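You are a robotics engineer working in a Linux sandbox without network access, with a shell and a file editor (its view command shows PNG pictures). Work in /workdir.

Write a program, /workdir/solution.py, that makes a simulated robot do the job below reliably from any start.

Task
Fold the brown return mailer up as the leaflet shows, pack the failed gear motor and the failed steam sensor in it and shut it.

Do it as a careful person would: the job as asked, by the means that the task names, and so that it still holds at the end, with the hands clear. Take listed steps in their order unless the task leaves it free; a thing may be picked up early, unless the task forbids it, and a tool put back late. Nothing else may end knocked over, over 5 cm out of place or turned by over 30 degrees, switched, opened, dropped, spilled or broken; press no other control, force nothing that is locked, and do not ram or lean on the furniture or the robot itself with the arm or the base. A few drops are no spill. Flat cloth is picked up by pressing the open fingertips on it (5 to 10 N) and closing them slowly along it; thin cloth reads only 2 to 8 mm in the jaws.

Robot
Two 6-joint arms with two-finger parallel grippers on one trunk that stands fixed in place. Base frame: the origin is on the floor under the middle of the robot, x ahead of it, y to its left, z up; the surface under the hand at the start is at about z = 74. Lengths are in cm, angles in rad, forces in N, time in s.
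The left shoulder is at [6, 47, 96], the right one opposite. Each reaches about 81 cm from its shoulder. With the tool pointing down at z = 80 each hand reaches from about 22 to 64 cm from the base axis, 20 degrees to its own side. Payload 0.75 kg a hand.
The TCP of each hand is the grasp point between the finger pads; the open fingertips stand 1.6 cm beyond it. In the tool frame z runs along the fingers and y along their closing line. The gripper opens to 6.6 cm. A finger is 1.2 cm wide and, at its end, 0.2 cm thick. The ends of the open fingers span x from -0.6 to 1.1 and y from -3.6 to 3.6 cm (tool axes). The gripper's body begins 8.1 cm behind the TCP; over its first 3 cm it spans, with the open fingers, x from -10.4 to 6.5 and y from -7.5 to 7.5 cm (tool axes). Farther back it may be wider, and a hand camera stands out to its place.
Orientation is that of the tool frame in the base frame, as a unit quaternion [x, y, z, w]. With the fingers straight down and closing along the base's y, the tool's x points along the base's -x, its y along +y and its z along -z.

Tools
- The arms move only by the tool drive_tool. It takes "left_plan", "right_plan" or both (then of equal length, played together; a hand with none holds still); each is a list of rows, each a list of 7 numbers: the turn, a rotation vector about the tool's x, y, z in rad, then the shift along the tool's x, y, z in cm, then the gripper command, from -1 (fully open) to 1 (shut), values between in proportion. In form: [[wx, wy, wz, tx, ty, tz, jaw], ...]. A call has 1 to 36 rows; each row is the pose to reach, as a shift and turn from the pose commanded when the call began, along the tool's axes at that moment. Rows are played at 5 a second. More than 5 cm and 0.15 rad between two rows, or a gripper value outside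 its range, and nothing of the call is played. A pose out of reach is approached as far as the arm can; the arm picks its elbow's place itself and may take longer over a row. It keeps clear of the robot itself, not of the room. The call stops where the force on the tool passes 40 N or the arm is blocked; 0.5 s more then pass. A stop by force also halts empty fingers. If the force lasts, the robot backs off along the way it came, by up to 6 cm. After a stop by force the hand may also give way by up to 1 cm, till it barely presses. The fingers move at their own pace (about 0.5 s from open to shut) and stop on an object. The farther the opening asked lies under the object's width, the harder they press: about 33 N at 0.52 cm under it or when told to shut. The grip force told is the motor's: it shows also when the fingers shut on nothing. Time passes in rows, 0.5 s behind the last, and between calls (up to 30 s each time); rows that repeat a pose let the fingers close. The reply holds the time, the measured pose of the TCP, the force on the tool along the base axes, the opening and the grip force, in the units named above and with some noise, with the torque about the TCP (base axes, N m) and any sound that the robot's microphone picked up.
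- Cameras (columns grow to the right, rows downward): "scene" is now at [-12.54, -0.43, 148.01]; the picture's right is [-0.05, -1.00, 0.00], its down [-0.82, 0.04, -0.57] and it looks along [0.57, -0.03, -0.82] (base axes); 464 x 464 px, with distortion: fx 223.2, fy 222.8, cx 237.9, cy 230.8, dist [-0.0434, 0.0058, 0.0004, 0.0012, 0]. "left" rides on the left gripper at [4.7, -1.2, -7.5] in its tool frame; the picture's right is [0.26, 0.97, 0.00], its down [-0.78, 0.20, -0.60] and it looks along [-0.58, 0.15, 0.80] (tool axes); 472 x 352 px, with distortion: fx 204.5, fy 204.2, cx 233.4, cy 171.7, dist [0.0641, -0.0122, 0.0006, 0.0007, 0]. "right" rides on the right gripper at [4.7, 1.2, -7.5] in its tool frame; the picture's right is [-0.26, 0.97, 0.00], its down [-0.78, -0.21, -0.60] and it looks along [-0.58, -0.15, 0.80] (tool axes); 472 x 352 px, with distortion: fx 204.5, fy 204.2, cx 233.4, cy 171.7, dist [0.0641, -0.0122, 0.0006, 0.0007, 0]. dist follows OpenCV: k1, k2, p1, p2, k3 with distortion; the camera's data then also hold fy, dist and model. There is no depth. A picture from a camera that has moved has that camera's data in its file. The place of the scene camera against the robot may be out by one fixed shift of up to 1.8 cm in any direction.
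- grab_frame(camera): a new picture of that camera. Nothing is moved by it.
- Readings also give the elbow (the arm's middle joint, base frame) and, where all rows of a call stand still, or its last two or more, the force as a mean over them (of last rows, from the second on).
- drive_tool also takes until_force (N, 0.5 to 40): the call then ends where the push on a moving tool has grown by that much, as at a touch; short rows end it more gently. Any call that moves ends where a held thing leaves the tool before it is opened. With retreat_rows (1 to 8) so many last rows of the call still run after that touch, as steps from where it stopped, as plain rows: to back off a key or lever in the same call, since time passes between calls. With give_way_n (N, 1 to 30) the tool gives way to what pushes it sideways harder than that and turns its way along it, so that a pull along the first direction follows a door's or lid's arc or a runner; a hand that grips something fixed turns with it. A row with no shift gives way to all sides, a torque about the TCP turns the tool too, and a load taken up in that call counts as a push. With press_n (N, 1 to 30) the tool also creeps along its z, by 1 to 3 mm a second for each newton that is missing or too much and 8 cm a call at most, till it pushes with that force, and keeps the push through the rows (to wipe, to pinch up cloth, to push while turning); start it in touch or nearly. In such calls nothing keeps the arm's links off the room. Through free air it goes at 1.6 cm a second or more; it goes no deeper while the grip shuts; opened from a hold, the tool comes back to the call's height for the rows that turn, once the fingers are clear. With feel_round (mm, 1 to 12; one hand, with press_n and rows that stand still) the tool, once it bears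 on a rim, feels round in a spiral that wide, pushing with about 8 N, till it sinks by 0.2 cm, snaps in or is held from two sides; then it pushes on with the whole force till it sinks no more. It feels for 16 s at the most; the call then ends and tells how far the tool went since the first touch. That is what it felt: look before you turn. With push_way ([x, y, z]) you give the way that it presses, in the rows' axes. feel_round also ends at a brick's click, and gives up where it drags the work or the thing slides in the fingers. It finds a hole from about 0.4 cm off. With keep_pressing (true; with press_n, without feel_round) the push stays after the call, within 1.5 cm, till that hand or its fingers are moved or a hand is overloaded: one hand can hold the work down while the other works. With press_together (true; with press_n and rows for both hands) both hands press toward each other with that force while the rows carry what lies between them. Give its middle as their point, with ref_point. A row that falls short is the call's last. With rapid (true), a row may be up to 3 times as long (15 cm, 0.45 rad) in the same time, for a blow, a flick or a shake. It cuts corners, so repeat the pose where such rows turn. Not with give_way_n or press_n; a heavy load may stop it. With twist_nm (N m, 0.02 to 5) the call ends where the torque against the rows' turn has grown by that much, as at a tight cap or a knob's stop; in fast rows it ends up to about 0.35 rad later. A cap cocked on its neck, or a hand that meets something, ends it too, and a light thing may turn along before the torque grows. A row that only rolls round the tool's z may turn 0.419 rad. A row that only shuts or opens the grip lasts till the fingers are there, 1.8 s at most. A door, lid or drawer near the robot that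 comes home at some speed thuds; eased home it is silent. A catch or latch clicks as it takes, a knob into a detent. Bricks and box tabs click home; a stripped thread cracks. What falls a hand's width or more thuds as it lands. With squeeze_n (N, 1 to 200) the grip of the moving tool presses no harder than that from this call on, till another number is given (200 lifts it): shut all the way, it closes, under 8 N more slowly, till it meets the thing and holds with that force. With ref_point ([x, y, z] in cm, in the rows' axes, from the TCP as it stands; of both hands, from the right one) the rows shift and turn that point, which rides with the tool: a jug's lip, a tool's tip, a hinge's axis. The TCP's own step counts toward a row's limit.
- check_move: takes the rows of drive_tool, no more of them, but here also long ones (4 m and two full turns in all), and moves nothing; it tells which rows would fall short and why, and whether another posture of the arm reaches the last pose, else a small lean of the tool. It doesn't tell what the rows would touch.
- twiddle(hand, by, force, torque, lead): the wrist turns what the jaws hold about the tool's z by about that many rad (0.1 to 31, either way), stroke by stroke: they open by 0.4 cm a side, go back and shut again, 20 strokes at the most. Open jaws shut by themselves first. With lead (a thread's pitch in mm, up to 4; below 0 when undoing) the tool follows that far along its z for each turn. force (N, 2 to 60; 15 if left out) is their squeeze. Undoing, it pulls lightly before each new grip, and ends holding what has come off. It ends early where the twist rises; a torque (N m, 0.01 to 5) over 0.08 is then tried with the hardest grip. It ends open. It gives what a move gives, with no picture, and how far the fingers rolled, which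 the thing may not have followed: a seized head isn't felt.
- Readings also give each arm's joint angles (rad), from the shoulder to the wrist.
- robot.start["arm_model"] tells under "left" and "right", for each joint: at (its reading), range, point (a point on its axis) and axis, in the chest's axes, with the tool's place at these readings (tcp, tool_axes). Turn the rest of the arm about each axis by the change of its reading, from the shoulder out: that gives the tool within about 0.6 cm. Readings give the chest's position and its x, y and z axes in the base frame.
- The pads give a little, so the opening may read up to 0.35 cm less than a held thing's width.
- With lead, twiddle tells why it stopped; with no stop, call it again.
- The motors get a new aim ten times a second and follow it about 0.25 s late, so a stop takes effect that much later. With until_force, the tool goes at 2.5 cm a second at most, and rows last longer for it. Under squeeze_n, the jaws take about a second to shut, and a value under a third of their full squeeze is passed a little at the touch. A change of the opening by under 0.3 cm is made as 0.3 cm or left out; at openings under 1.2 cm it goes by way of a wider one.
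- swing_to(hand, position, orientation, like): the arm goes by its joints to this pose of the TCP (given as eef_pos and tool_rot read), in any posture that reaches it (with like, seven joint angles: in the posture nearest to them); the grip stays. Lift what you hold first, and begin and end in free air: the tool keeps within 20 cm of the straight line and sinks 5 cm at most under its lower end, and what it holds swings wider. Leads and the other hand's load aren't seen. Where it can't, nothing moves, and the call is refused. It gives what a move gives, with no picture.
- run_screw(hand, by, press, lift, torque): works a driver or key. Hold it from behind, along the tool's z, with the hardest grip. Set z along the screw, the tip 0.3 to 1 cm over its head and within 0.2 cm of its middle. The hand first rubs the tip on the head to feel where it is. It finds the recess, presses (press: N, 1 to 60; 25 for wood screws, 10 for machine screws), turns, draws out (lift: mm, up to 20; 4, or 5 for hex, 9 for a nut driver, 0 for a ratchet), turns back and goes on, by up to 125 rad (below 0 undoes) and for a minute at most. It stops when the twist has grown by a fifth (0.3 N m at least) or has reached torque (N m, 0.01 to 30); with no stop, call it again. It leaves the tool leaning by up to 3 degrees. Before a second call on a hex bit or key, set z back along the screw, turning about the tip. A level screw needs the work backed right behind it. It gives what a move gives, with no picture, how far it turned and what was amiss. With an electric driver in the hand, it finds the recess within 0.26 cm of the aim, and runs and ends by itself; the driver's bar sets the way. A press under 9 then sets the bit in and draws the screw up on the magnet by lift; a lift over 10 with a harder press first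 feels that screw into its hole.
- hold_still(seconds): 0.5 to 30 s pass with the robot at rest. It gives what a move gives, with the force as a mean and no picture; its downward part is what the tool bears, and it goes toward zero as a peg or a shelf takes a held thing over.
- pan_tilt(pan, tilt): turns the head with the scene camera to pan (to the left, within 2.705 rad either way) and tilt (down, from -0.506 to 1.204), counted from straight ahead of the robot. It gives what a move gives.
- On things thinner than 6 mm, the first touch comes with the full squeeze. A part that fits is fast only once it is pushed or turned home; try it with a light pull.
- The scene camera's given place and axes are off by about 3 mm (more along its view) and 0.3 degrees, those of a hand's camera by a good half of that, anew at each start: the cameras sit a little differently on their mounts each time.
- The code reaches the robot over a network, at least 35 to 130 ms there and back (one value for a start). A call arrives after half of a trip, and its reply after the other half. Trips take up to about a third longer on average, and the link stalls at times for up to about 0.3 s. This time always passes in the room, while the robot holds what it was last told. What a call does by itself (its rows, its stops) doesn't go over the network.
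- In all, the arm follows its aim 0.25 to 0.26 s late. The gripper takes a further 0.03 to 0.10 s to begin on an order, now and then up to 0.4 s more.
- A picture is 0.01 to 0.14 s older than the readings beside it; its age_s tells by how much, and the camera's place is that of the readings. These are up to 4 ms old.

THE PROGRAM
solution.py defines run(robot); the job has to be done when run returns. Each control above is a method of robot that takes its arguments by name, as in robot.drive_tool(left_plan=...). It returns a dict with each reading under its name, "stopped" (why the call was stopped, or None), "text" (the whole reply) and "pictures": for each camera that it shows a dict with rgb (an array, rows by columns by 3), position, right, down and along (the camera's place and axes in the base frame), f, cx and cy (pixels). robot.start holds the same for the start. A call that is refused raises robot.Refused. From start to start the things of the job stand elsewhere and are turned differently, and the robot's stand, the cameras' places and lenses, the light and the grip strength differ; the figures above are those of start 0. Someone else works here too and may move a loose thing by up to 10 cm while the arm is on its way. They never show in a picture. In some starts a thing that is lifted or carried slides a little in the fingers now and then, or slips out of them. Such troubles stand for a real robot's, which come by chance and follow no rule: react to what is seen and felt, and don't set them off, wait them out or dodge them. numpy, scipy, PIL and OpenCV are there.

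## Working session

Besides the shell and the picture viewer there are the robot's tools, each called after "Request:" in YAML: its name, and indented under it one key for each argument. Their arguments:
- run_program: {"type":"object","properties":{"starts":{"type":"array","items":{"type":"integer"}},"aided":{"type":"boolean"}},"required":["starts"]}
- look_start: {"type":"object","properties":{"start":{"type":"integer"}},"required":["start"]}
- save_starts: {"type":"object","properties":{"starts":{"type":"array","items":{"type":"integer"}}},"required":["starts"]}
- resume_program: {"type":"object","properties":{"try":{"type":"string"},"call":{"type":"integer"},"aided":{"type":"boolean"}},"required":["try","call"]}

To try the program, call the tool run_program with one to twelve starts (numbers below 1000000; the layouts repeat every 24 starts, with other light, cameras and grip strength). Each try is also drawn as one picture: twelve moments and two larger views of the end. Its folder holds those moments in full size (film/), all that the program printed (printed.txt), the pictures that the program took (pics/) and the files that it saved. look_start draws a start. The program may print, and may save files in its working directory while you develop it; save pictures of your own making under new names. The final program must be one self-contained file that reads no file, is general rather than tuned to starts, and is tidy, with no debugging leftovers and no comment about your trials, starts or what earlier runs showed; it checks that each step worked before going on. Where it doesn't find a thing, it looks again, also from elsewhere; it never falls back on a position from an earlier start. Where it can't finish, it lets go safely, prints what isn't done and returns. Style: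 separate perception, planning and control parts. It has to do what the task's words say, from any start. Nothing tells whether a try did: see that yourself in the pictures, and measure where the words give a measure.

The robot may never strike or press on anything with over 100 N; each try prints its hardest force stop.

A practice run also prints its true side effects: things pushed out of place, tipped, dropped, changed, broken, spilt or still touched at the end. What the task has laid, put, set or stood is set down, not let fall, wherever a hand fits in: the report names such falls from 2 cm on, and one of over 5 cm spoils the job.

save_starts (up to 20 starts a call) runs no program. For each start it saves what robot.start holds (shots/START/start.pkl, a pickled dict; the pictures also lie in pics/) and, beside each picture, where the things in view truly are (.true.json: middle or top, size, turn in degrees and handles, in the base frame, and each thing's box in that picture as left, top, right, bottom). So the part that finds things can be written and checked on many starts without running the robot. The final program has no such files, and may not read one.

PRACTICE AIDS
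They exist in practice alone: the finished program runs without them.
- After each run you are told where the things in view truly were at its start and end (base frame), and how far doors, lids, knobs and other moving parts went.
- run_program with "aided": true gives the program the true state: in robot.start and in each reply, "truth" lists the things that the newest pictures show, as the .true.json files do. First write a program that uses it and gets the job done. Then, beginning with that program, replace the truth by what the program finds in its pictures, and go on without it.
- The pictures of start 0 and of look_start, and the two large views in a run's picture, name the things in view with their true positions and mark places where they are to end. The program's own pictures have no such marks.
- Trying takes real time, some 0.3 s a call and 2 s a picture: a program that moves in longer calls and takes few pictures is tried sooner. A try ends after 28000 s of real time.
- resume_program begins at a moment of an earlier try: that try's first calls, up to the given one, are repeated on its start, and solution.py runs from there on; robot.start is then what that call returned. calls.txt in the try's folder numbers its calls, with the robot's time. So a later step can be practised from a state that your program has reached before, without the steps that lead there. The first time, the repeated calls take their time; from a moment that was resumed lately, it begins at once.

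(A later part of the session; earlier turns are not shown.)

```bash
cd /workdir; cat src/f_job.py
```

```text
from e_ctl import *  #dev


# ---------------------------------------------------------------------------------------------------------------------
# The job
# ---------------------------------------------------------------------------------------------------------------------

def trials(**ranges):
    """Sets of crease angles to try, each with one crease varied."""
    return [{name: angle} for name, angles in ranges.items() for angle in angles]


class Bench:
    """What all steps share: the hands, the eyes, and the one hand that may be holding the mailer."""

    def __init__(self, robot):
        self.hands = Hands(robot)
        self.eyes = Eyes(self.hands)
        self.pinch = None
        self.rest = None
        self.load = None

    @property
    def mailer(self):
        return self.eyes.mailer

    def free_hands(self):
        return [hand for hand in SIDE if not (self.pinch and self.pinch.hand == hand)]

    def look(self, cameras=None, **options):
        return self.eyes.look(self.free_hands() if cameras is None else cameras, **options)

    def park(self, *hands):
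        self.hands.move({hand: lookout(hand, self.mailer) for hand in hands or self.free_hands()}, step=4)

    def require_card(self, hand, layers=1):
        width = self.hands[hand].width
        require(abs(width + 0.08 - layers * CARD) < 0.16, f"the {hand} jaws hold {width} cm instead of the card")

    def close_on(self, pinch, goal):
        self.hands.move({pinch.hand: [goal.opened(0)] * 2})
        self.require_card(pinch.hand)

    def take(self, pinch):
        """Gets hold of the mailer by a panel that stands up."""
        if self.pinch and (self.pinch.hand, self.pinch.panel) == (pinch.hand, pinch.panel):
            return
        self.release()
        goal = pinch.goal(self.look(), 3.5)
        self.hands.reach({pinch.hand: [goal.backed(12), goal.backed(7.5)]}, within=0.4)
        self.hands.reach({pinch.hand: goal}, step=2, within=0.2)
        self.close_on(pinch, goal)
        self.pinch, self.rest = pinch, goal.opened(0)

    def carry(self, place, angles, bearing=12):
        """Takes the held mailer to a place, sets the held panel's angle, and bears down on it."""
        hand, here = self.pinch.hand, self.mailer
        there = here.placed(*place).folded(angles)
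        if is_at(here, place, 1.2, 3):
            there = here.levelled().folded(angles)
        else:
            self.hands.move({hand: self.rest.shifted(0.6 * UP)})
            self.hands.move({hand: self.pinch.goal(there).shifted(0.6 * UP), OTHER[hand]: lookout(OTHER[hand], there)},
                            step=1.5)
        self.rest, self.eyes.mailer = self.pinch.goal(there), there
        self.hands.reach({hand: self.rest})
        self.bear(bearing)

    def bear(self, newtons):
        self.hands.move({self.pinch.hand: self.rest.pushing(newtons * DOWN)})
        self.require_card(self.pinch.hand, 2 if self.pinch is WING_PINCH else 1)

    def release(self):
        """Lets go of the mailer where it stands on the table."""
        if not self.pinch:
            return
        pinch, self.pinch = self.pinch, None
        if pinch is WING_PINCH:
            self.hands.move({pinch.hand: self.rest})
            self.hands.move({pinch.hand: WING_SWEEP.leave(Stance(pinch.hand, self.mailer, "lid"))}, step=1.5)
            self.park(pinch.hand)
        else:
            self.hands.move({pinch.hand: self.rest})
            self.withdraw(pinch.hand, 3.0)

    def withdraw(self, hand, opening):
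        """Opens the jaws, draws the hand back along its fingers, and takes it to its lookout."""
        arm = self.hands[hand]
        if arm.goal.force.any():
            self.work(hand, arm.goal.pushing(0 * UP))
        arm.rebase()
        loose = arm.goal.opened(opening)
        self.work(hand, [loose, loose], squeeze_n=200)
        back = loose.backed(8).shifted(UP)
        stance = Stance(hand, self.mailer.levelled())
        x, _, z = stance.local(back.tip)
        self.hands.move({hand: [back, back.shifted(stance.way(max(0, 17 - x), 0, max(0, 13 - z)))]})
        if arm.q[4] < 0:
            self.hands.swing(hand, lookout(hand, self.mailer))
        self.park(hand)


class Job(Bench):
    """The steps of the leaflet."""

    def survey(self):
        """Finds the blank and calibrates the arms and the cameras on it."""
        hands, eyes = self.hands, self.eyes
        aside = {hand: hands[hand].pose() for hand in SIDE}
        hands.move({hand: replace(pose, p=vec(38, -30 * SIDE[hand], max(pose.p[2], TABLE + 22)))
                    for hand, pose in aside.items()}, step=4)
        eyes.find_blank()
        blank, views = self.mailer, [eyes.scene]
        centred = blank.placed(*np.clip(blank.origin[:2], (35, -8), (42, 8)), 0)
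        for tip, pose in SURVEY:
            hands.move({hand: Stance(hand, centred)(tip, pose, FULL_OPENING) for hand in SIDE}, step=4)
            views += [eyes.view(hand) for hand in SIDE]
        self.park()
        eyes.find_blank()
        require(np.linalg.norm(self.mailer.origin - blank.origin) < 0.3
                and abs(self.mailer.heading - blank.heading) < 1, "the mailer was moved during the survey")
        eyes.calibrate(views + [eyes.scene])

    def slide_blank(self):
        """Draws the flat blank along the table under two fingertips, to where both hands get at its front wall."""
        for _ in range(3):
            here = self.look(unknown=trials(front=range(0, 100, 6))).levelled()
            if is_at(here, BLANK_PLACE, 1.5, 6):
                return
            hand, there = nearer_hand(here.origin + (0, -4, 0)), here.placed(*BLANK_PLACE)

            def pose(mailer, z):
                return Stance(hand, mailer)((2, 0.8, z), (0, 72), 5.0)

            self.hands.reach({hand: [pose(here, 9), pose(here, 1.5)]}, within=0.4)
            self.hands.move({hand: pose(here, 0.5).pushing(14 * DOWN)}, step=0.4)
            pull = 14 * DOWN + 5 * unit(pose(there, 0).p - pose(here, 0).p)
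            self.hands.move({hand: [pose(there, 0.5).pushing(pull), pose(there, 0.5).pushing(14 * DOWN)],
                             OTHER[hand]: lookout(OTHER[hand], there)}, step=1.2)
            self.eyes.mailer = there
            self.hands.move({hand: [pose(there, 1.5), pose(there, 8), lookout(hand, there)]})
        raise Trouble("the blank does not follow the fingers")

    def lift_front_edge(self, hand):
        """Clamps the front wall between a fingertip at its edge and one on the floor panel, and rocks it up."""
        hands, arm = self.hands, self.hands[hand]

        def pose(tilt, z=0.35, opening=FULL_OPENING):
            return stance((2.8, -4.4, z), (0, 88, 0, -tilt), opening, AFT)

        def press(*path, **options):
            hands.press(hand, DOWN, 16, path=path, keep_pressing=True, **options)

        stance = Stance(hand, self.mailer.levelled())
        hands.move({hand: [pose(-2, 12), pose(-2, 4)]})
        stance = Stance(hand, self.look(SIDE).levelled())
        hands.reach({hand: [pose(-2, 4), pose(-2, 1.15)]}, within=0.12, corrections=2)
        hands.move({hand: pose(-2, 0.4)}, step=0.3)
        press(*[pose(0)] * 7)
        for _ in range(3):
            uneven = 0.23 - stance.tip(arm, AFT)[2] + stance.tip(arm, FORE)[2]
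            if abs(uneven) < 0.03:
                break
            press(pose(0), *[pose(-np.degrees(uneven / FULL_OPENING))] * 2)
        press(pose(0), pose(0).opened(0), squeeze_n=10)
        width = arm.width
        press(*[pose(tilt, opening=width).opened(0) for tilt in np.linspace(0, 14, 5)])
        if arm.width > width - 0.4:
            press(*[pose(tilt, opening=width).opened(0) for tilt in np.linspace(14, 30, 4)])
        arm.rebase()
        loose = arm.pose().opened(FULL_OPENING)
        rise = abs(loose.R[2, 1]) * (FULL_OPENING - arm.width) / 2
        hands.move({hand: [loose.shifted((0.5 + rise) * UP), loose.shifted((3 + rise) * UP).backed(1)]}, step=1,
                   squeeze_n=200)
        self.park(hand)

    def scoop_front_wall(self, pinch):
        """With the floor panel held down, one finger slides under the front wall and up along it to a pinch."""
        hands, hand, other = self.hands, pinch.hand, OTHER[pinch.hand]
        stance, beside = Stance(hand, self.mailer.levelled()), Stance(other, self.mailer.levelled())

        def scoop(y, z):
            return stance((pinch.x, y, z), (0, pinch.slope, 0, 4), FULL_OPENING, FORE)

        def thumb(x, z):
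            return beside((x, 2.4, z), (-10, 55))

        hands.move({hand: [scoop(-11.4, 12), scoop(-11.4, 4)], other: thumb(8, 9)})
        hands.reach({other: thumb(3, 1.65)}, within=0.3)
        hands.move({other: thumb(3, 0.9)}, step=0.3)
        hands.press(other, DOWN, 20, rows=6, keep_pressing=True)
        hands.reach({hand: scoop(-11.2, 1.0)})
        hands.move({hand: scoop(-11.1, 0.45)}, step=0.4)
        hands.press(hand, stance.way(*AFT), 3.5, rows=7)
        for _ in range(6):
            height = stance.tip(hands[hand], FORE)[2]
            if height > 3.9:
                break
            hands.press(hand, stance.way(*AFT), 3.5, shift=min(2.2, 4.9 - height) * UP)
        upright = self.mailer.levelled().folded({"front": 85})
        narrowing = stance((pinch.x, -6.2, 4.2), (0, pinch.slope), 2.5, FORE).pushing(stance.way(*AFT))
        hands.move({hand: [narrowing, pinch.goal(upright, 1.0), pinch.goal(upright)]}, step=0.5)
        hands[other].rebase()
        hands.move({other: [hands[other].pose().shifted(UP), thumb(9, 9), lookout(other, upright)]})
        self.require_card(hand)
        self.eyes.expect({"front": 85})
        self.pinch = pinch.as_taken(upright, hands[hand])
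        self.rest = self.pinch.goal(upright)

    def overfold(self, shape, start, newtons):
        """Takes the held wall far over and keeps it there, so that it springs back to upright."""
        hand = self.pinch.hand
        self.hands.move({hand: [self.pinch.goal(shape(a)).pushing(newtons * DOWN) for a in arc(start, OVERFOLD)]})
        self.require_card(hand)
        self.hands.wait(15)
        self.hands.move({hand: [self.pinch.goal(shape(a)).pushing(newtons * (a - 85) / 60 * DOWN)
                                for a in arc(OVERFOLD, 85)]})
        self.rest, self.eyes.mailer = self.pinch.goal(shape(85)), shape(85)
        self.require_card(hand)

    def fold_front_wall(self):
        unknown = trials(front=range(0, 100, 6))
        if self.look(unknown=unknown).angles["front"] < 55:
            self.slide_blank()
        if self.mailer.angles["front"] < 8:
            self.lift_front_edge(RIGHT)
            require(self.look(unknown=unknown).angles["front"] >= 8, "the front wall's edge did not come up")
        self.eyes.expect({"front": self.mailer.angles["front"]})
        if self.mailer.angles["front"] < 55:
            self.scoop_front_wall(FIRST_PINCH)
        else:
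            self.take(replace(FIRST_PINCH, y=-9.3))
        self.carry(FRONT_WALL_PLACE, {"front": 82}, bearing=4)
        self.pinch = replace(self.pinch, x=self.pinch.as_taken(self.look(), self.hands[RIGHT]).x)
        level = self.mailer.levelled()
        self.overfold(lambda angle: level.folded({"front": angle}), 82, 8)
        self.eyes.expect({"front": 85})

    def fold_back_wall(self):
        """The right hand props the blank up, so that the left one gets at the back wall's ear and leads it round."""
        hands, ear = self.hands, Pinch(LEFT, "left back ear", 8.5, 8.5, 28)

        def shape(base, lift, angle, front=85):
            return propped(base, lift).folded({"front": front, "back": angle, ear.panel: ear_bend(angle)})

        self.take(replace(FIRST_PINCH, y=-9.3))
        prop, start = self.pinch, self.eyes.usual["back"]
        lift, base = np.interp(start, (5, 40), (4.8, 0)), self.mailer.placed(*BACK_WALL_PLACE)
        hands.move({RIGHT: self.rest.shifted(UP)})
        self.rest = prop.goal(shape(base, 0, start))
        hands.move({RIGHT: prop.goal(shape(base, 1.5, start, 82)), LEFT: lookout(LEFT, base)}, step=1.5)
        hands.reach({RIGHT: prop.goal(shape(base, lift, start, 74))}, within=0.2)
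        self.require_card(RIGHT)
        self.eyes.mailer = propped(base, lift)
        seen = self.look(aloft=True, unknown=trials(front=[74]))
        outward = Stance(LEFT, seen.levelled()).way(1, 0, 0)
        goal = ear.goal(seen.folded({ear.panel: ear_bend(start)}), 5.0)
        hands.swing(LEFT, goal.shifted(8 * outward + 7 * UP), flipped=True)
        hands.reach({LEFT: goal.shifted(4 * outward + 2 * UP).opened(FULL_OPENING).backed(3)}, within=0.4)
        seen = self.look(aloft=True, unknown=trials(front=[74]))
        goal = ear.goal(seen.folded({ear.panel: ear_bend(start)}), 5.0)
        hands.reach({LEFT: [goal.shifted(6.5 * outward + 1.5 * UP), goal.shifted(6.5 * outward + 0.3 * UP), goal]},
                    step=1.5, within=0.2)
        self.close_on(ear, goal)

        base, prop, raised = seen.levelled(), prop.as_taken(seen, hands[RIGHT]), max(start, 45)
        shapes = [shape(base, lift * left, np.interp(share, (0, 1), (start, raised)), 80)
                  for left, share in ((0.62, 1 / 3), (0.25, 2 / 3), (0, 1))]
        hands.move({LEFT: map(ear.goal, shapes), RIGHT: map(prop.goal, shapes)}, step=0.7)
        self.require_card(LEFT)
        raised = max(raised, 60)
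        self.rest, self.eyes.mailer = prop.goal(shapes[-1]), shape(base, 0, raised)
        hands.move({LEFT: ear.goal(self.mailer).pushing(2 * DOWN)})
        self.release()
        self.pinch, self.rest = ear, ear.goal(self.mailer)
        self.overfold(lambda angle: shape(base, 0, angle), raised, 4)
        self.eyes.expect({"back": 85})
        self.release()
        self.check_walls()

    def check_walls(self):
        seen = self.look(unknown=trials(back=range(0, 100, 8)))
        self.eyes.expect({wall: seen.angles[wall] for wall in ("front", "back")})
        require(seen.angles["back"] > 76, "the back wall does not stay up")

    def sweep(self, hand, sweep):
        stance = Stance(hand, self.look(), sweep.panel)
        self.hands.reach({hand: sweep.approach(stance)}, within=0.25)
        self.hands.move({hand: sweep.stroke(stance) + sweep.squeeze(stance)}, step=0.7)
        self.require_card(hand, 2)
        return stance

    def fold_ear(self, hand, wall):
        self.take((front_pinch if wall == "front" else lid_pinch)(OTHER[hand]))
        self.carry(FRONT_EAR_PLACE[hand] if wall == "front" else BOX_PLACE, {wall: 84})
        stance = self.sweep(hand, EAR_SWEEPS[wall])
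        self.hands.move({hand: EAR_SWEEPS[wall].leave(stance)}, step=1.2)
        self.eyes.expect({f"{hand} {wall} ear": 88})
        self.park(hand)

    def raise_side_wall(self, hand):
        """The mailer is lifted so that the shut fingers get under its side; they then push the side upright."""
        hands, holder, stance = self.hands, self.pinch.hand, Stance(hand, self.mailer.levelled())
        hands.move({hand: scraper(stance, 23, 12, 46)})
        hands.move({hand: scraper(stance, 23, 6, 46), holder: self.rest.shifted(3.5 * UP)})
        hands.reach({hand: scraper(stance, 22, 1.4, 46), holder: self.rest.shifted(3.5 * UP)}, within=0.25)
        self.require_card(holder)
        hands.move({hand: scraper(stance, 19, 1.3, 46)}, step=0.5)
        hands.move({hand: scraper(stance, 18.3, 2.6, 42), holder: self.rest}, step=0.5)
        self.bear(10)
        hands.move({hand: [scraper(stance, *point) for point in ((17.2, 4.5), (14.8, 7.2), (11.8, 8.8), (8.5, 9.2))]},
                   step=1)
        outer = hand + " outer"
        require(self.look([], unknown=[{outer: angle} for angle in (0, 40, 85)]).angles[outer] > 65,
                f"the {hand} side wall did not come up")

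    def work(self, hand, path, **options):
        """A move of jaws that are not meant to keep hold of anything; it goes on if something slides out of them."""
        for _ in range(3):
            try:
                return self.hands.move({hand: path}, **options)
            except Stopped as stop:
                require("left the tool" in str(stop), str(stop))
                self.bear(10)
        raise Trouble("the side wall keeps sliding out of the fingers")

    def seat_tab(self, hand, stance):
        """Squeezes the doubled wall and draws it down until its tab clicks into the floor."""
        shut, clicks = span(stance, (7.55, 3), (8.45, 3), 19).opened(0), self.hands.clicks
        along = shut.R[:, 2]
        for squeeze in (24, 200, 200):
            self.work(hand, [shut] * 3, squeeze_n=squeeze)
            for depth in (0.5, 1.0, 1.4):
                if self.hands.clicks == clicks and self.hands[hand].width < 1.2:
                    self.work(hand, shut.shifted(depth * along).pushing(20 * along), step=0.15)
            if self.hands.clicks > clicks:
                return
            self.work(hand, [self.hands[hand].goal.opened(1.8).pushing(0 * UP)] * 2 + [shut.opened(1.8)])

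    def roll_side_wall(self, hand):
        creases = [f"{hand} {name}" for name in ("outer", "top", "inner")]
        states = [dict(zip(creases, angles)) for angles in ((0, 0, 0), (20, 0, 0), (40, 5, 5), (50, 30, 10),
                                                            (55, 55, 50), (90, 80, 99))]
        self.take(lid_pinch(OTHER[hand]))
        self.carry(BOX_PLACE, {"back": 85})
        seen = self.look(unknown=states)
        self.eyes.expect({name: seen.angles[name] for name in creases})
        if seen.angles[creases[1]] + seen.angles[creases[2]] < 60:
            self.raise_side_wall(hand)
        else:
            stance = Stance(hand, seen.levelled())
            self.hands.move({hand: [span(stance, (17, 12), (21, 7)), span(stance, (11.5, 9.5), (15.5, 4.4))]})
        stance = Stance(hand, self.mailer.levelled())
        for goal in rolling_path(stance):
            self.work(hand, goal, step=0.5)
        self.seat_tab(hand, stance)
        self.eyes.expect(states[-1])
        self.withdraw(hand, 2.2)
        seen = self.look(unknown=states)
        self.eyes.expect({name: seen.angles[name] for name in creases})
        require(seen.angles[creases[0]] > 80, f"the {hand} side wall is not locked")
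        self.eyes.expect({**states[-1], f"{hand} front ear": 90, f"{hand} back ear": 90})

    def set_for_packing(self):
        self.eyes.expect({"front": 89, "back": 89})
        self.take(lid_pinch(RIGHT))
        self.carry(BOX_PLACE, {"back": 89}, bearing=0)
        self.release()

    def locate(self, part):
        """The middle and heading of a part on the table; the hands go looking if the head does not see it."""
        def sighting(camera):
            return find_part(self.eyes.view(camera), part, vec(44, 0), 55)

        found, usual = sighting("scene"), LEFT if part.place < 0 else RIGHT
        for hand in (usual, OTHER[usual]):
            if not found:
                for pose in search_poses(hand):
                    self.hands.move({hand: pose}, step=4)
                    found = sighting(hand) or sighting("scene")
                    if found:
                        break
                self.park(hand)
        require(found, f"the {part.name} is not to be seen")
        return found

    def pick(self, part, middle, heading, to_pack):
        """Takes a part from the table and lifts it a little."""
        hands, hand = self.hands, nearer_hand(middle)
        grasp = Grasp(part, hand)
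        frame = grasp.frame_for(hands[hand].kin, middle, heading)
        if not to_pack:
            grasp = grasp.leaning_back(frame)
        hands.swing(hand, grasp.goal(frame, 15, opening=FULL_OPENING))
        for height in (10, 4.5, 4.5, 4.5):
            hands.reach({hand: grasp.goal(frame, height, opening=FULL_OPENING)}, within=0.3)
            found = find_part(self.eyes.view(hand), part, frame.origin, 14)
            require(found, f"the {part.name} is no longer where it was")
            before, turned = frame, wrapped(found[1] - frame.heading, 180) * part.oblong
            frame = table_frame(found[0], frame.heading + turned)
            if height < 5 and np.linalg.norm(frame.origin - before.origin) < 0.7 and abs(turned) < 10:
                break
        hands.reach({hand: [grasp.goal(frame, z, opening=FULL_OPENING) for z in (3, 0.55)]}, step=1.5)
        hands.move({hand: [grasp.goal(frame, 0.55)] * 2})
        self.load = grasp
        self.require_load()
        hands.move({hand: grasp.goal(frame, 1.8)})

    def require_load(self):
        part = self.load.part
        require(abs(self.hands[self.load.hand].width + 0.13 - part.width) < 0.5, f"the {part.name} is not in the jaws")

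    def set_down(self, goal, clearance):
        """Lowers the load to a goal, lets go of it and rises clear."""
        hands, hand = self.hands, self.load.hand
        hands.reach({hand: goal.shifted(1.2 * UP)}, step=1.5)
        hands.move({hand: goal}, step=0.4)
        self.require_load()
        loose, self.load = goal.opened(self.load.part.width + 0.7), None
        hands.move({hand: [loose] * 2})
        hands.move({hand: loose.shifted(clearance * UP)})

    def put_aside(self):
        """Sets the load down on the table beside the work."""
        hand = self.load.hand
        here, goal = self.hands[hand].goal, self.load.goal(table_frame(ASIDE[hand], EASY_HEADING[hand]), 0.55)
        height = TABLE + 10 if abs(here.p[1]) < 16 else here.p[2]
        self.hands.move({hand: [pose.shifted((height - pose.p[2]) * UP) for pose in (here, goal)]}, step=2)
        self.set_down(goal, 12)
        self.hands.swing(hand, lookout(hand, self.mailer))

    def make_room(self, part):
        middle, heading = self.locate(part)
        if in_the_way(middle):
            self.pick(part, middle, heading, to_pack=False)
            self.put_aside()

    def pack(self, part):
        self.pick(part, *self.locate(part), to_pack=True)
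        hands, hand, grasp = self.hands, self.load.hand, self.load
        place = part.place * SIDE[hand]

        def pose(x, z, opening=0.0):
            return grasp.goal(self.mailer.levelled(), z, x, opening)

        hands.move({hand: pose(18, 2.2)}, step=2)
        self.look([OTHER[hand]])
        self.require_load()
        hands.reach({hand: [pose(15, 8.2), pose(place, 8.2)]}, step=2, within=0.2)
        self.require_load()
        self.set_down(pose(place, 0.8), 9)
        hands.move({hand: pose(place, 10, FULL_OPENING)})
        packed = lies_in_box(self.eyes.view(hand), self.mailer, part)
        hands.move({hand: pose(22, 14, FULL_OPENING)})
        hands.swing(hand, lookout(hand, self.mailer))
        require(packed, f"the {part.name} is not to be seen in the box")

    def hold_by_wing(self):
        """Folds the right wing and keeps it squeezed against the lid."""
        if self.pinch is WING_PINCH:
            return
        if self.eyes.usual["left wing"] == 0:
            self.take(lid_pinch(LEFT))
            self.carry(BOX_PLACE, {"back": 89}, bearing=8)
        stance = self.sweep(RIGHT, WING_SWEEP)
        self.eyes.expect({"right wing": 172})
        rest = WING_SWEEP.squeeze(stance)[-1]
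        self.hands.move({RIGHT: rest.pushing(8 * DOWN)})
        self.release()
        self.pinch, self.rest = WING_PINCH, rest

    def fold_wings(self):
        self.hold_by_wing()
        stance = self.sweep(LEFT, WING_SWEEP)
        self.hands.wait(2)
        self.hands.move({LEFT: WING_SWEEP.leave(stance)}, step=1.5)
        self.eyes.expect({"left wing": 92})
        self.park(LEFT)

    def shut_lid(self):
        """Folds the tuck flap, and keeps it folded while the lid comes down until the flap is behind the front wall."""
        hands, hand = self.hands, LEFT
        self.hold_by_wing()
        box = self.look().levelled()
        stance = Stance(hand, box)
        behind = flap_push(hand, box, 0, 2.0)
        hands.reach({hand: [behind.shifted(stance.way(10, 1, 6)), behind.shifted(stance.way(0, 1, 4)), behind]},
                    within=0.3)
        angles = np.linspace(10, 120, 12)
        hands.move({hand: [flap_push(hand, box, angle, np.interp(angle, (0, 40), (0.7, 0.2)))
                           .pushing((1.5 + angle / 25) * stance.way(0, -cosd(angle), -sind(angle))) for angle in angles],
                    RIGHT: [self.rest.pushing(stance.way(0, np.interp(angle, (0, 20, 60, 100, 120), (0, 3, 4, 0, -2)), -8))
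                            for angle in angles]}, step=0.7)
        hands.move({hand: [straddle(hand, box, 3, 122)] * 2, RIGHT: self.rest.pushing(4 * DOWN)}, step=0.5)
        self.eyes.expect({"flap": 118})
        self.release()
        self.eyes.expect({"right wing": 105})
        box = self.look([RIGHT], unknown=trials(lid=[4])).levelled()
        stance = Stance(hand, box)
        for lid, flap in ((15, 122), (30, 122), (45, 122), (57, 120), (65, 116), (72, 110)):
            self.work(hand, straddle(hand, box, lid, flap).pushing(4 * DOWN), step=0.5)
        _, y, z = stance.tip(hands[hand], AFT)
        hands[hand].rebase()
        hands.move({hand: stance((0, y, z), (0, 74, 0, 20), FULL_OPENING, AFT)}, step=0.5)
        hands.move({hand: stance((0, y, 5.7), (0, 74, 0, 5), FULL_OPENING, AFT)}, step=0.2)
        hands.move({hand: stance((0, y, 10), (0, 74, 0, 5), FULL_OPENING, AFT)}, step=0.7)
        self.park()
        self.eyes.expect({"lid": 90, "flap": 90, "right wing": 100})
        seen = self.look(unknown=trials(lid=range(30, 95, 6)))
        require(seen.angles["lid"] > 86, "the lid does not stay shut")

    def recover(self):
        """Brings both hands back to their lookouts after a failed attempt."""
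        if self.load and abs(self.hands[self.load.hand].width - self.load.part.width) < 1:
            self.put_aside()
        self.load = None
        for hand in self.free_hands():
            self.withdraw(hand, min(max(self.hands[hand].width + 1, 3), FULL_OPENING))
        self.release()

    def steps(self):
        return [("find the mailer", self.survey),
                *[(f"move the {part.name} out of the way", partial(self.make_room, part)) for part in PARTS],
                ("fold the front wall up", self.fold_front_wall),
                ("fold the back wall up", self.fold_back_wall),
                *[(f"fold the {hand} {wall} ear in", partial(self.fold_ear, hand, wall))
                  for wall in ("front", "back") for hand in (LEFT, RIGHT)],
                *[(f"roll the {hand} side wall in", partial(self.roll_side_wall, hand)) for hand in (RIGHT, LEFT)],
                ("set the box straight", self.set_for_packing),
                *[(f"pack the {part.name}", partial(self.pack, part)) for part in PARTS],
                ("fold the wings", self.fold_wings),
                ("shut the lid", self.shut_lid)]

    def attempt(self, name, step):
        for _ in range(ATTEMPTS):
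            try:
                step()
                return True
            except Trouble as trouble:
                print(f"Could not {name}: {trouble}.")
            try:
                self.recover()
            except Trouble as trouble:
                print(f"Could not draw back: {trouble}.")
        return False


def run(robot):
    job = Job(robot)
    steps = job.steps()
    while steps and job.attempt(*steps[0]):
        steps.pop(0)
    print("Not done: " + "; ".join(name for name, _ in steps) + "." if steps else "The mailer is packed and shut.")
```

```bash
cd /workdir; cat dev/h2.py
```

```text
"""dev harness round the real program: logs against truth, saves looks and snapshots"""
import sys,os,pickle,copy,builtins,traceback,time
sys.path.insert(0,'/workdir/src')
from f_job import *
import f_job,c_see,e_ctl
np.set_printoptions(precision=2,suppress=True,linewidth=250)
_log=open('log.txt','a',buffering=1) if '/runs/' in os.getcwd() else None
def log(*a): builtins.print(*a,file=_log)
def both(*a): builtins.print(*a);log('##',*a)
f_job.print=both
NAMES={'front':'front wall','back':'back wall','lid':'lid','flap':'tuck flap'};AB={'front':'F','back':'B','lid':'L','flap':'T'}
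for h in SIDE:
    for k,v,a in(('front ear','front ear','fe'),('back ear','back ear','be'),('wing','lid wing','w'),('outer','outer wall','o'),('top','wall top','t'),('inner','inner wall','i')):NAMES[f'{h} {k}']=f'{h} {v}';AB[f'{h} {k}']=h[0]+a
MN='brown return mailer'
class G: th={};fresh={};n=0;depth=0;last=None;job=None;views=[];shown={};off=vec(0,0,0)
def where(skip=0):
    f=sys._getframe();o=[]
    while f:
        if f.f_code.co_filename.endswith('f_job.py') and f.f_code.co_name not in('work','attempt','run','press','<lambda>','look','sighting'):o.append(f'{f.f_code.co_name}:{f.f_lineno}')
        f=f.f_back
    return '<'.join(o[:2])
def tangles(): return {k:G.th[f'{MN} {v}']['now'] for k,v in NAMES.items() if f'{MN} {v}' in G.th}
def tbox():
    m=G.th.get(MN);return m and table_frame(vec(*m['centre'])+G.off,m['yaw']+90)
def state():
    m=G.th.get(MN)
    if not m:return ''
    o='';b=f"box{m['centre']} {m['yaw']+90:.0f} t{m['tilt']}"
    if b!=G.shown.get('box'):o+=b;G.shown['box']=b
    for k,a in tangles().items():
        if abs(a-G.shown.get(k,0))>=2:o+=f' {AB[k]}={a:.0f}';G.shown[k]=a
    for p in PARTS:
        t=G.th.get('failed '+p.name)
        if t:
            b=f" {p.name.split()[1]}{t['centre']} {t['yaw']:.0f} t{t['tilt']}"
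            if b!=G.shown.get(p.name):o+=b;G.shown[p.name]=b
    return o
class Proxy:
    def __init__(s,r):s.r=r;s.Refused=r.Refused;s.start=r.start;s.note(r.start)
    def note(s,r):
        G.fresh={}
        for t in r.get('truth') or []:G.fresh[t['name']]=G.th[t['name']]=t
        if 'left_force' in r:G.last=r
    def __getattr__(s,tool):
        def f(**k):
            G.n+=1;r=getattr(s.r,tool)(**k);s.note(r)
            ex=[l for l in r['text'].split('\n') if l and not l.startswith(('time','left_','right_','chest','head pan','left joints','right joints','taken','stops so far'))]
            if ex:log('  !!',G.n,where(),ex)
            return r
        return f
def wrap(name):
    orig=getattr(Hands,name)
    def f(s,*a,**k):
        G.depth+=1
        try:return orig(s,*a,**k)
        finally:
            G.depth-=1
            if not G.depth:
                hs=list(a[0]) if name in('move','reach') else [a[0]] if name!='wait' else []
                o=f'[{G.n}] {G.last["time"]:.0f}s {name} {where()}';B=tbox() or G.job.mailer.levelled()
                for h in hs:
                    S=Stance(h,B);A=s[h];F=S.mirror*(S.axes.T@G.last[h+'_force'])
                    o+=f' | {h[0]} {S.tip(A).round(1)} e{(S.mirror*(S.axes.T@(A.pose().p-A.goal.p))).round(1)} F{F.round().astype(int)} w{A.width}'
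                log(' '.join((o+' | '+state()).split()).replace('[ ','['))
    setattr(Hands,name,f)
for n in('move','reach','press','swing','wait'):wrap(n)
_vi=View.__init__
def vi(s,camera,picture,arms,errors):
    _vi(s,camera,picture,arms,errors);s.raw=(G.n,camera,picture,copy.deepcopy(arms),copy.deepcopy(errors));G.views.append(s.raw)
View.__init__=vi
def dump(kind,**k):
    pickle.dump(dict(views=G.views,th=copy.deepcopy(G.th),off=G.off,at=where(),**k),open(f'{kind}_{G.n:03d}.pkl','wb'));G.views=[]
def versus(m):
    B=tbox()
    if not B:return f'{m.origin} {m.heading:.0f} '+' '.join(f'{AB[k]}={a:.0f}' for k,a in m.angles.items() if abs(a)>3)
    T=tangles();return f'd{(m.origin-B.origin-(0,0,G.th[MN]["centre"][2]-74.15)).round(2)} {wrapped(m.heading-B.heading):.1f} '+' '.join(f'{AB[k]}={m.angles[k]:.0f}/{a:.0f}' for k,a in T.items() if abs(m.angles[k]-a)>3.5)
AG=[];_fit=c_see.fit
def fit2(*a,**k):r=_fit(*a,**k);AG.append(round(r[1],2));return r
c_see.fit=fit2
_look=Eyes.look
def look(s,cameras,*a,**k):
    G.views=[];AG.clear();inp=dict(mailer=s.mailer,usual=dict(s.usual),errors=copy.deepcopy(s.errors),cameras=cameras,a=a,k=k);t=time.process_time();ok=False
    try:r=_look(s,cameras,*a,**k);ok=True;return r
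    finally:log(f'[{G.n}] LOOK {where()} {"".join(c[0] for c in cameras)} {time.process_time()-t:.1f}s ag{AG} '+(versus(s.mailer) if ok else 'FAILED'),state());dump('look',out=s.mailer,**inp)
Eyes.look=look
_cal=Eyes.calibrate
def cal(s,views):
    AG.clear();m=s.mailer;G.views=[v.raw for v in views];dump('cal',mailer=m);_cal(s,views)
    if MN in G.th:G.off=(s.mailer.origin-G.th[MN]['centre'])*(1,1,0)
    log('CAL',AG,'off',G.off,versus(s.mailer),'scene',s.errors['scene'][:3],*[np.degrees(s.errors[h][:6]) for h in SIDE])
Eyes.calibrate=cal
_fp=c_see.find_part
def fp(view,part,near,reach):
    r=_fp(view,part,near,reach);t=G.th.get('failed '+part.name)
    log(f'[{G.n}] PART {part.name} {view.camera}',r and (f"d{(r[0]-t['centre']-G.off)[:2]} {wrapped(r[1]-t['yaw'],180):.0f}" if t else r));G.views=[view.raw];dump('part',part=part,near=near,reach=reach);return r
f_job.find_part=fp
_lb=c_see.lies_in_box
def lb(view,mailer,part):
    r=_lb(view,mailer,part);log(f'[{G.n}] INBOX',r);G.views=[view.raw];dump('inbox',part=part,mailer=mailer);return r
f_job.lies_in_box=lb
def snapshot(job,i):
    r,sc=job.hands.robot,job.eyes.scene;job.hands.robot=job.eyes.scene=None
    pickle.dump((job,i,G.n,G.th,G.off),open(f'snap_{i:02d}.pkl','wb'));job.hands.robot,job.eyes.scene=r,sc
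def run(robot,resume=None,stop=None,attempts=None,then=None):
    P=Proxy(robot);first=0
    if attempts:f_job.ATTEMPTS=attempts
    if resume:
        import glob;d,i=resume;job,first,G.n,G.th,G.off=pickle.load(open(glob.glob(f'/workdir/runs/{d}*/snap_{i:02d}.pkl')[0],'rb'));job.hands.robot=P;G.job=job
        for k,v in Job(Proxy0()).__dict__.items():job.__dict__.setdefault(k,v)
        if job.pinch==WING_PINCH:job.pinch=WING_PINCH
        job.hands.wait(0.5)
    else:job=G.job=Job(P)
    try:
        for i,(name,step) in list(enumerate(job.steps()))[first:stop]:
            snapshot(job,i);log(f'=== {i} {name} (resume call {G.n}) t={G.last["time"]:.0f}')
            if not job.attempt(name,step):both('Not done from',name);break
        else:
            snapshot(job,stop or 99);both(f'ALL DONE (resume call {G.n}) t={G.last["time"]:.0f}')
        if then:then(job)
        job.eyes.view('scene');G.shown={};log('END',state())
    except Exception:both(traceback.format_exc())
class Proxy0:
    start=pickle.load(open('/workdir/shots/0/start.pkl','rb'))
```

Request:
run_program:
  starts: [23,2]
  aided: true

```text
start 23: the program ran to its end; ended at 129 s after 120 calls; force stops 0; side effects: none; picture: runs/073_start23/film.png
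truly, at the start (base frame, cm): brown return mailer middle [35.1, -1.9, 74.1], turned -82.0 degrees; failed gear motor middle [39.5, 29.3, 74.9], turned -104.0 degrees; brown return mailer inside top [35.5, -1.9, 74.3], turned -82.0 degrees; failed steam sensor middle [30.6, -28.9, 74.9], turned -89.0 degrees; brown return mailer right inner wall middle [37.6, -19.4, 74.1], turned to -0.0 degrees (shut 90.0, open 0.0); brown return mailer right wall top middle [37.2, -16.2, 74.1], turned to -0.0 degrees (shut 90.0, open 0.0); brown return mailer right outer wall middle [36.7, -13.0, 74.1], turned to -0.0 degrees (shut 90.0, open 0.0); brown return mailer right front ear middle [29.0, -13.0, 74.1], turned to -0.0 degrees (shut 90.0, open 0.0); brown return mailer right back ear middle [44.1, -10.8, 74.1], turned to 0.0 degrees (shut 90.0, open 0.0); brown return mailer left inner wall middle [32.6, 15.5, 74.1], turned to -0.0 degrees (shut 90.0, open 0.0); brown return mailer left wall top middle [33.0, 12.4, 74.1], turned to -0.0 degrees (shut 90.0, open 0.0); brown return mailer left outer wall middle [33.5, 9.2, 74.1], turned to -0.0 degrees (shut 90.0, open 0.0); brown return mailer left front ear middle [26.1, 7.0, 74.1], turned to -0.0 degrees (shut 90.0, open 0.0); brown return mailer left back ear middle [41.2, 9.2, 74.1], turned to 0.0 degrees (shut 90.0, open 0.0); brown return mailer right lid wing middle [51.7, -8.9, 74.1], turned to 0.0 degrees (shut 90.0, open 0.0); brown return mailer front wall middle [27.4, -3.0, 74.1], turned to 0.0 degrees (shut 90.0, open 0.0)
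truly, at the end (base frame, cm): brown return mailer middle [35.1, -4.4, 74.1], turned -79.0 degrees; failed gear motor middle [42.7, 39.1, 74.9], turned -104.0 degrees; brown return mailer inside top [35.5, -4.3, 74.3], turned -79.0 degrees; failed steam sensor middle [42.9, -39.2, 74.9], turned -55.0 degrees; brown return mailer right inner wall middle [38.6, -21.6, 74.2], turned to 0.0 degrees (shut 90.0, open 0.0); brown return mailer left inner wall middle [31.7, 12.9, 74.2], turned to -0.1 degrees (shut 90.0, open 0.0); brown return mailer left wall top middle [32.3, 9.9, 74.2], turned to -0.1 degrees (shut 90.0, open 0.0); brown return mailer right wall top middle [38.0, -18.6, 74.2], turned to 0.1 degrees (shut 90.0, open 0.0); brown return mailer left outer wall middle [32.9, 6.7, 74.2], turned to 0.2 degrees (shut 90.0, open 0.0); brown return mailer left front ear middle [25.7, 4.1, 74.2], turned to 0.3 degrees (shut 90.0, open 0.0); brown return mailer right outer wall middle [37.4, -15.4, 74.2], turned to 0.2 degrees (shut 90.0, open 0.0); brown return mailer right back ear middle [44.6, -12.8, 74.2], turned to 0.1 degrees (shut 90.0, open 0.0); brown return mailer left back ear middle [40.7, 7.1, 74.2], turned to 0.0 degrees (shut 90.0, open 0.0); brown return mailer right front ear middle [29.6, -15.8, 74.2], turned to 0.0 degrees (shut 90.0, open 0.0); brown return mailer right lid wing middle [52.1, -10.4, 74.2], turned to 0.0 degrees (shut 90.0, open 0.0); brown return mailer front wall middle [27.5, -5.9, 74.2], turned to 0.4 degrees (shut 90.0, open 0.0)
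truly, parts that move: brown return mailer right inner wall turns from 90 (shut) to 0 (open) degrees: -0 at the start, -0 to -0 on the way, 0 at the end; brown return mailer right wall top turns from 90 (shut) to 0 (open) degrees: -0 at the start, -0 to 0.1 on the way, 0.1 at the end; brown return mailer right outer wall turns from 90 (shut) to 0 (open) degrees: -0 at the start, -0 to 0.3 on the way, 0.2 at the end; brown return mailer right front ear turns from 90 (shut) to 0 (open) degrees: -0 at the start, -0 to -0 on the way, 0 at the end; brown return mailer right back ear turns from 90 (shut) to 0 (open) degrees: 0 at the start, 0 to 0.1 on the way, 0.1 at the end; brown return mailer left inner wall turns from 90 (shut) to 0 (open) degrees: -0 at the start, -0.1 to -0 on the way, -0.1 at the end; brown return mailer left wall top turns from 90 (shut) to 0 (open) degrees: -0 at the start, -0.1 to -0 on the way, -0.1 at the end; brown return mailer left outer wall turns from 90 (shut) to 0 (open) degrees: -0 at the start, -0 to 0.5 on the way, 0.2 at the end
Could not fold the front wall up: the blank does not follow the fingers.
Could not fold the front wall up: the blank does not follow the fingers.
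Not done from fold the front wall up

start 2: the program ran to its end; ended at 144 s after 123 calls; force stops 0; side effects: none; picture: runs/073_start2/film.png
truly, at the start (base frame, cm): brown return mailer middle [39.8, -1.9, 74.1], turned -121.0 degrees; failed gear motor middle [48.8, 31.7, 74.9], turned 27.0 degrees; brown return mailer inside top [40.2, -2.1, 74.3], turned -121.0 degrees; failed steam sensor middle [36.8, -23.9, 74.9], turned -167.0 degrees; brown return mailer right inner wall middle [30.7, -17.0, 74.1], turned to -0.0 degrees (shut 90.0, open 0.0); brown return mailer right wall top middle [32.3, -14.3, 74.1], turned to -0.0 degrees (shut 90.0, open 0.0); brown return mailer right back ear middle [41.2, -14.5, 74.1], turned to 0.0 degrees (shut 90.0, open 0.0); brown return mailer right outer wall middle [34.0, -11.5, 74.1], turned to -0.0 degrees (shut 90.0, open 0.0); brown return mailer right lid wing middle [48.2, -17.9, 74.1], turned to 0.0 degrees (shut 90.0, open 0.0); brown return mailer right front ear middle [28.1, -6.6, 74.1], turned to -0.0 degrees (shut 90.0, open 0.0); brown return mailer back wall middle [46.5, -5.9, 74.1], turned to -0.0 degrees (shut 90.0, open 0.0); brown return mailer lid middle [53.1, -9.9, 74.1], turned to -0.0 degrees (shut 90.0, open 0.0); brown return mailer front wall middle [33.2, 2.1, 74.1], turned to 0.0 degrees (shut 90.0, open 0.0); brown return mailer left front ear middle [38.5, 10.7, 74.1], turned to -0.0 degrees (shut 90.0, open 0.0); brown return mailer tuck flap middle [59.3, -13.6, 74.1], turned to -0.0 degrees (shut 90.0, open 0.0); brown return mailer left back ear middle [51.6, 2.8, 74.1], turned to 0.0 degrees (shut 90.0, open 0.0)
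truly, at the end (base frame, cm): brown return mailer middle [38.5, -3.6, 74.2], turned -116.0 degrees; failed gear motor middle [42.5, 39.2, 74.9], turned 27.0 degrees; brown return mailer inside top [38.9, -3.8, 74.3], turned -116.0 degrees; failed steam sensor middle [42.6, -39.0, 74.9], turned 125.0 degrees; brown return mailer right back ear middle [41.0, -16.0, 74.2], turned to 0.1 degrees (shut 90.0, open 0.0); brown return mailer left front ear middle [36.0, 8.9, 74.2], turned to -0.0 degrees (shut 90.0, open 0.0); brown return mailer right lid wing middle [48.3, -18.7, 74.2], turned to 0.0 degrees (shut 90.0, open 0.0); brown return mailer right inner wall middle [30.8, -19.4, 74.2], turned to -0.0 degrees (shut 90.0, open 0.0); brown return mailer right wall top middle [32.2, -16.6, 74.2], turned to 0.0 degrees (shut 90.0, open 0.0); brown return mailer right outer wall middle [33.6, -13.7, 74.2], turned to 0.0 degrees (shut 90.0, open 0.0); brown return mailer front wall middle [31.5, -0.2, 74.2], turned to 0.2 degrees (shut 90.0, open 0.0); brown return mailer left outer wall middle [43.4, 6.5, 74.2], turned to 0.7 degrees (shut 90.0, open 0.0); brown return mailer left wall top middle [44.8, 9.5, 74.2], turned to -0.1 degrees (shut 90.0, open 0.0); brown return mailer back wall middle [45.5, -7.0, 74.1], turned to 0.0 degrees (shut 90.0, open 0.0); brown return mailer lid middle [52.4, -10.3, 74.2], turned to 0.0 degrees (shut 90.0, open 0.0); brown return mailer left inner wall middle [46.2, 12.3, 74.3], turned to -0.0 degrees (shut 90.0, open 0.0)
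truly, parts that move: brown return mailer right inner wall turns from 90 (shut) to 0 (open) degrees: -0 at the start, -0 to -0 on the way, -0 at the end; brown return mailer right wall top turns from 90 (shut) to 0 (open) degrees: -0 at the start, -0 to -0 on the way, 0 at the end; brown return mailer right back ear turns from 90 (shut) to 0 (open) degrees: 0 at the start, 0 to 0.1 on the way, 0.1 at the end; brown return mailer right outer wall turns from 90 (shut) to 0 (open) degrees: -0 at the start, -0 to 0.1 on the way, 0 at the end; brown return mailer right lid wing turns from 90 (shut) to 0 (open) degrees: 0 at the start, 0 to 0 on the way, 0 at the end; brown return mailer right front ear turns from 90 (shut) to 0 (open) degrees: -0 at the start, -0 to 0.2 on the way, 0.2 at the end; brown return mailer back wall turns from 90 (shut) to 0 (open) degrees: -0 at the start, -0 to 0.1 on the way, 0 at the end; brown return mailer lid turns from 90 (shut) to 0 (open) degrees: -0 at the start, -0 to 0.1 on the way, 0 at the end
Could not fold the front wall up: the blank does not follow the fingers.
Could not fold the front wall up: the blank does not follow the fingers.
Not done from fold the front wall up
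```

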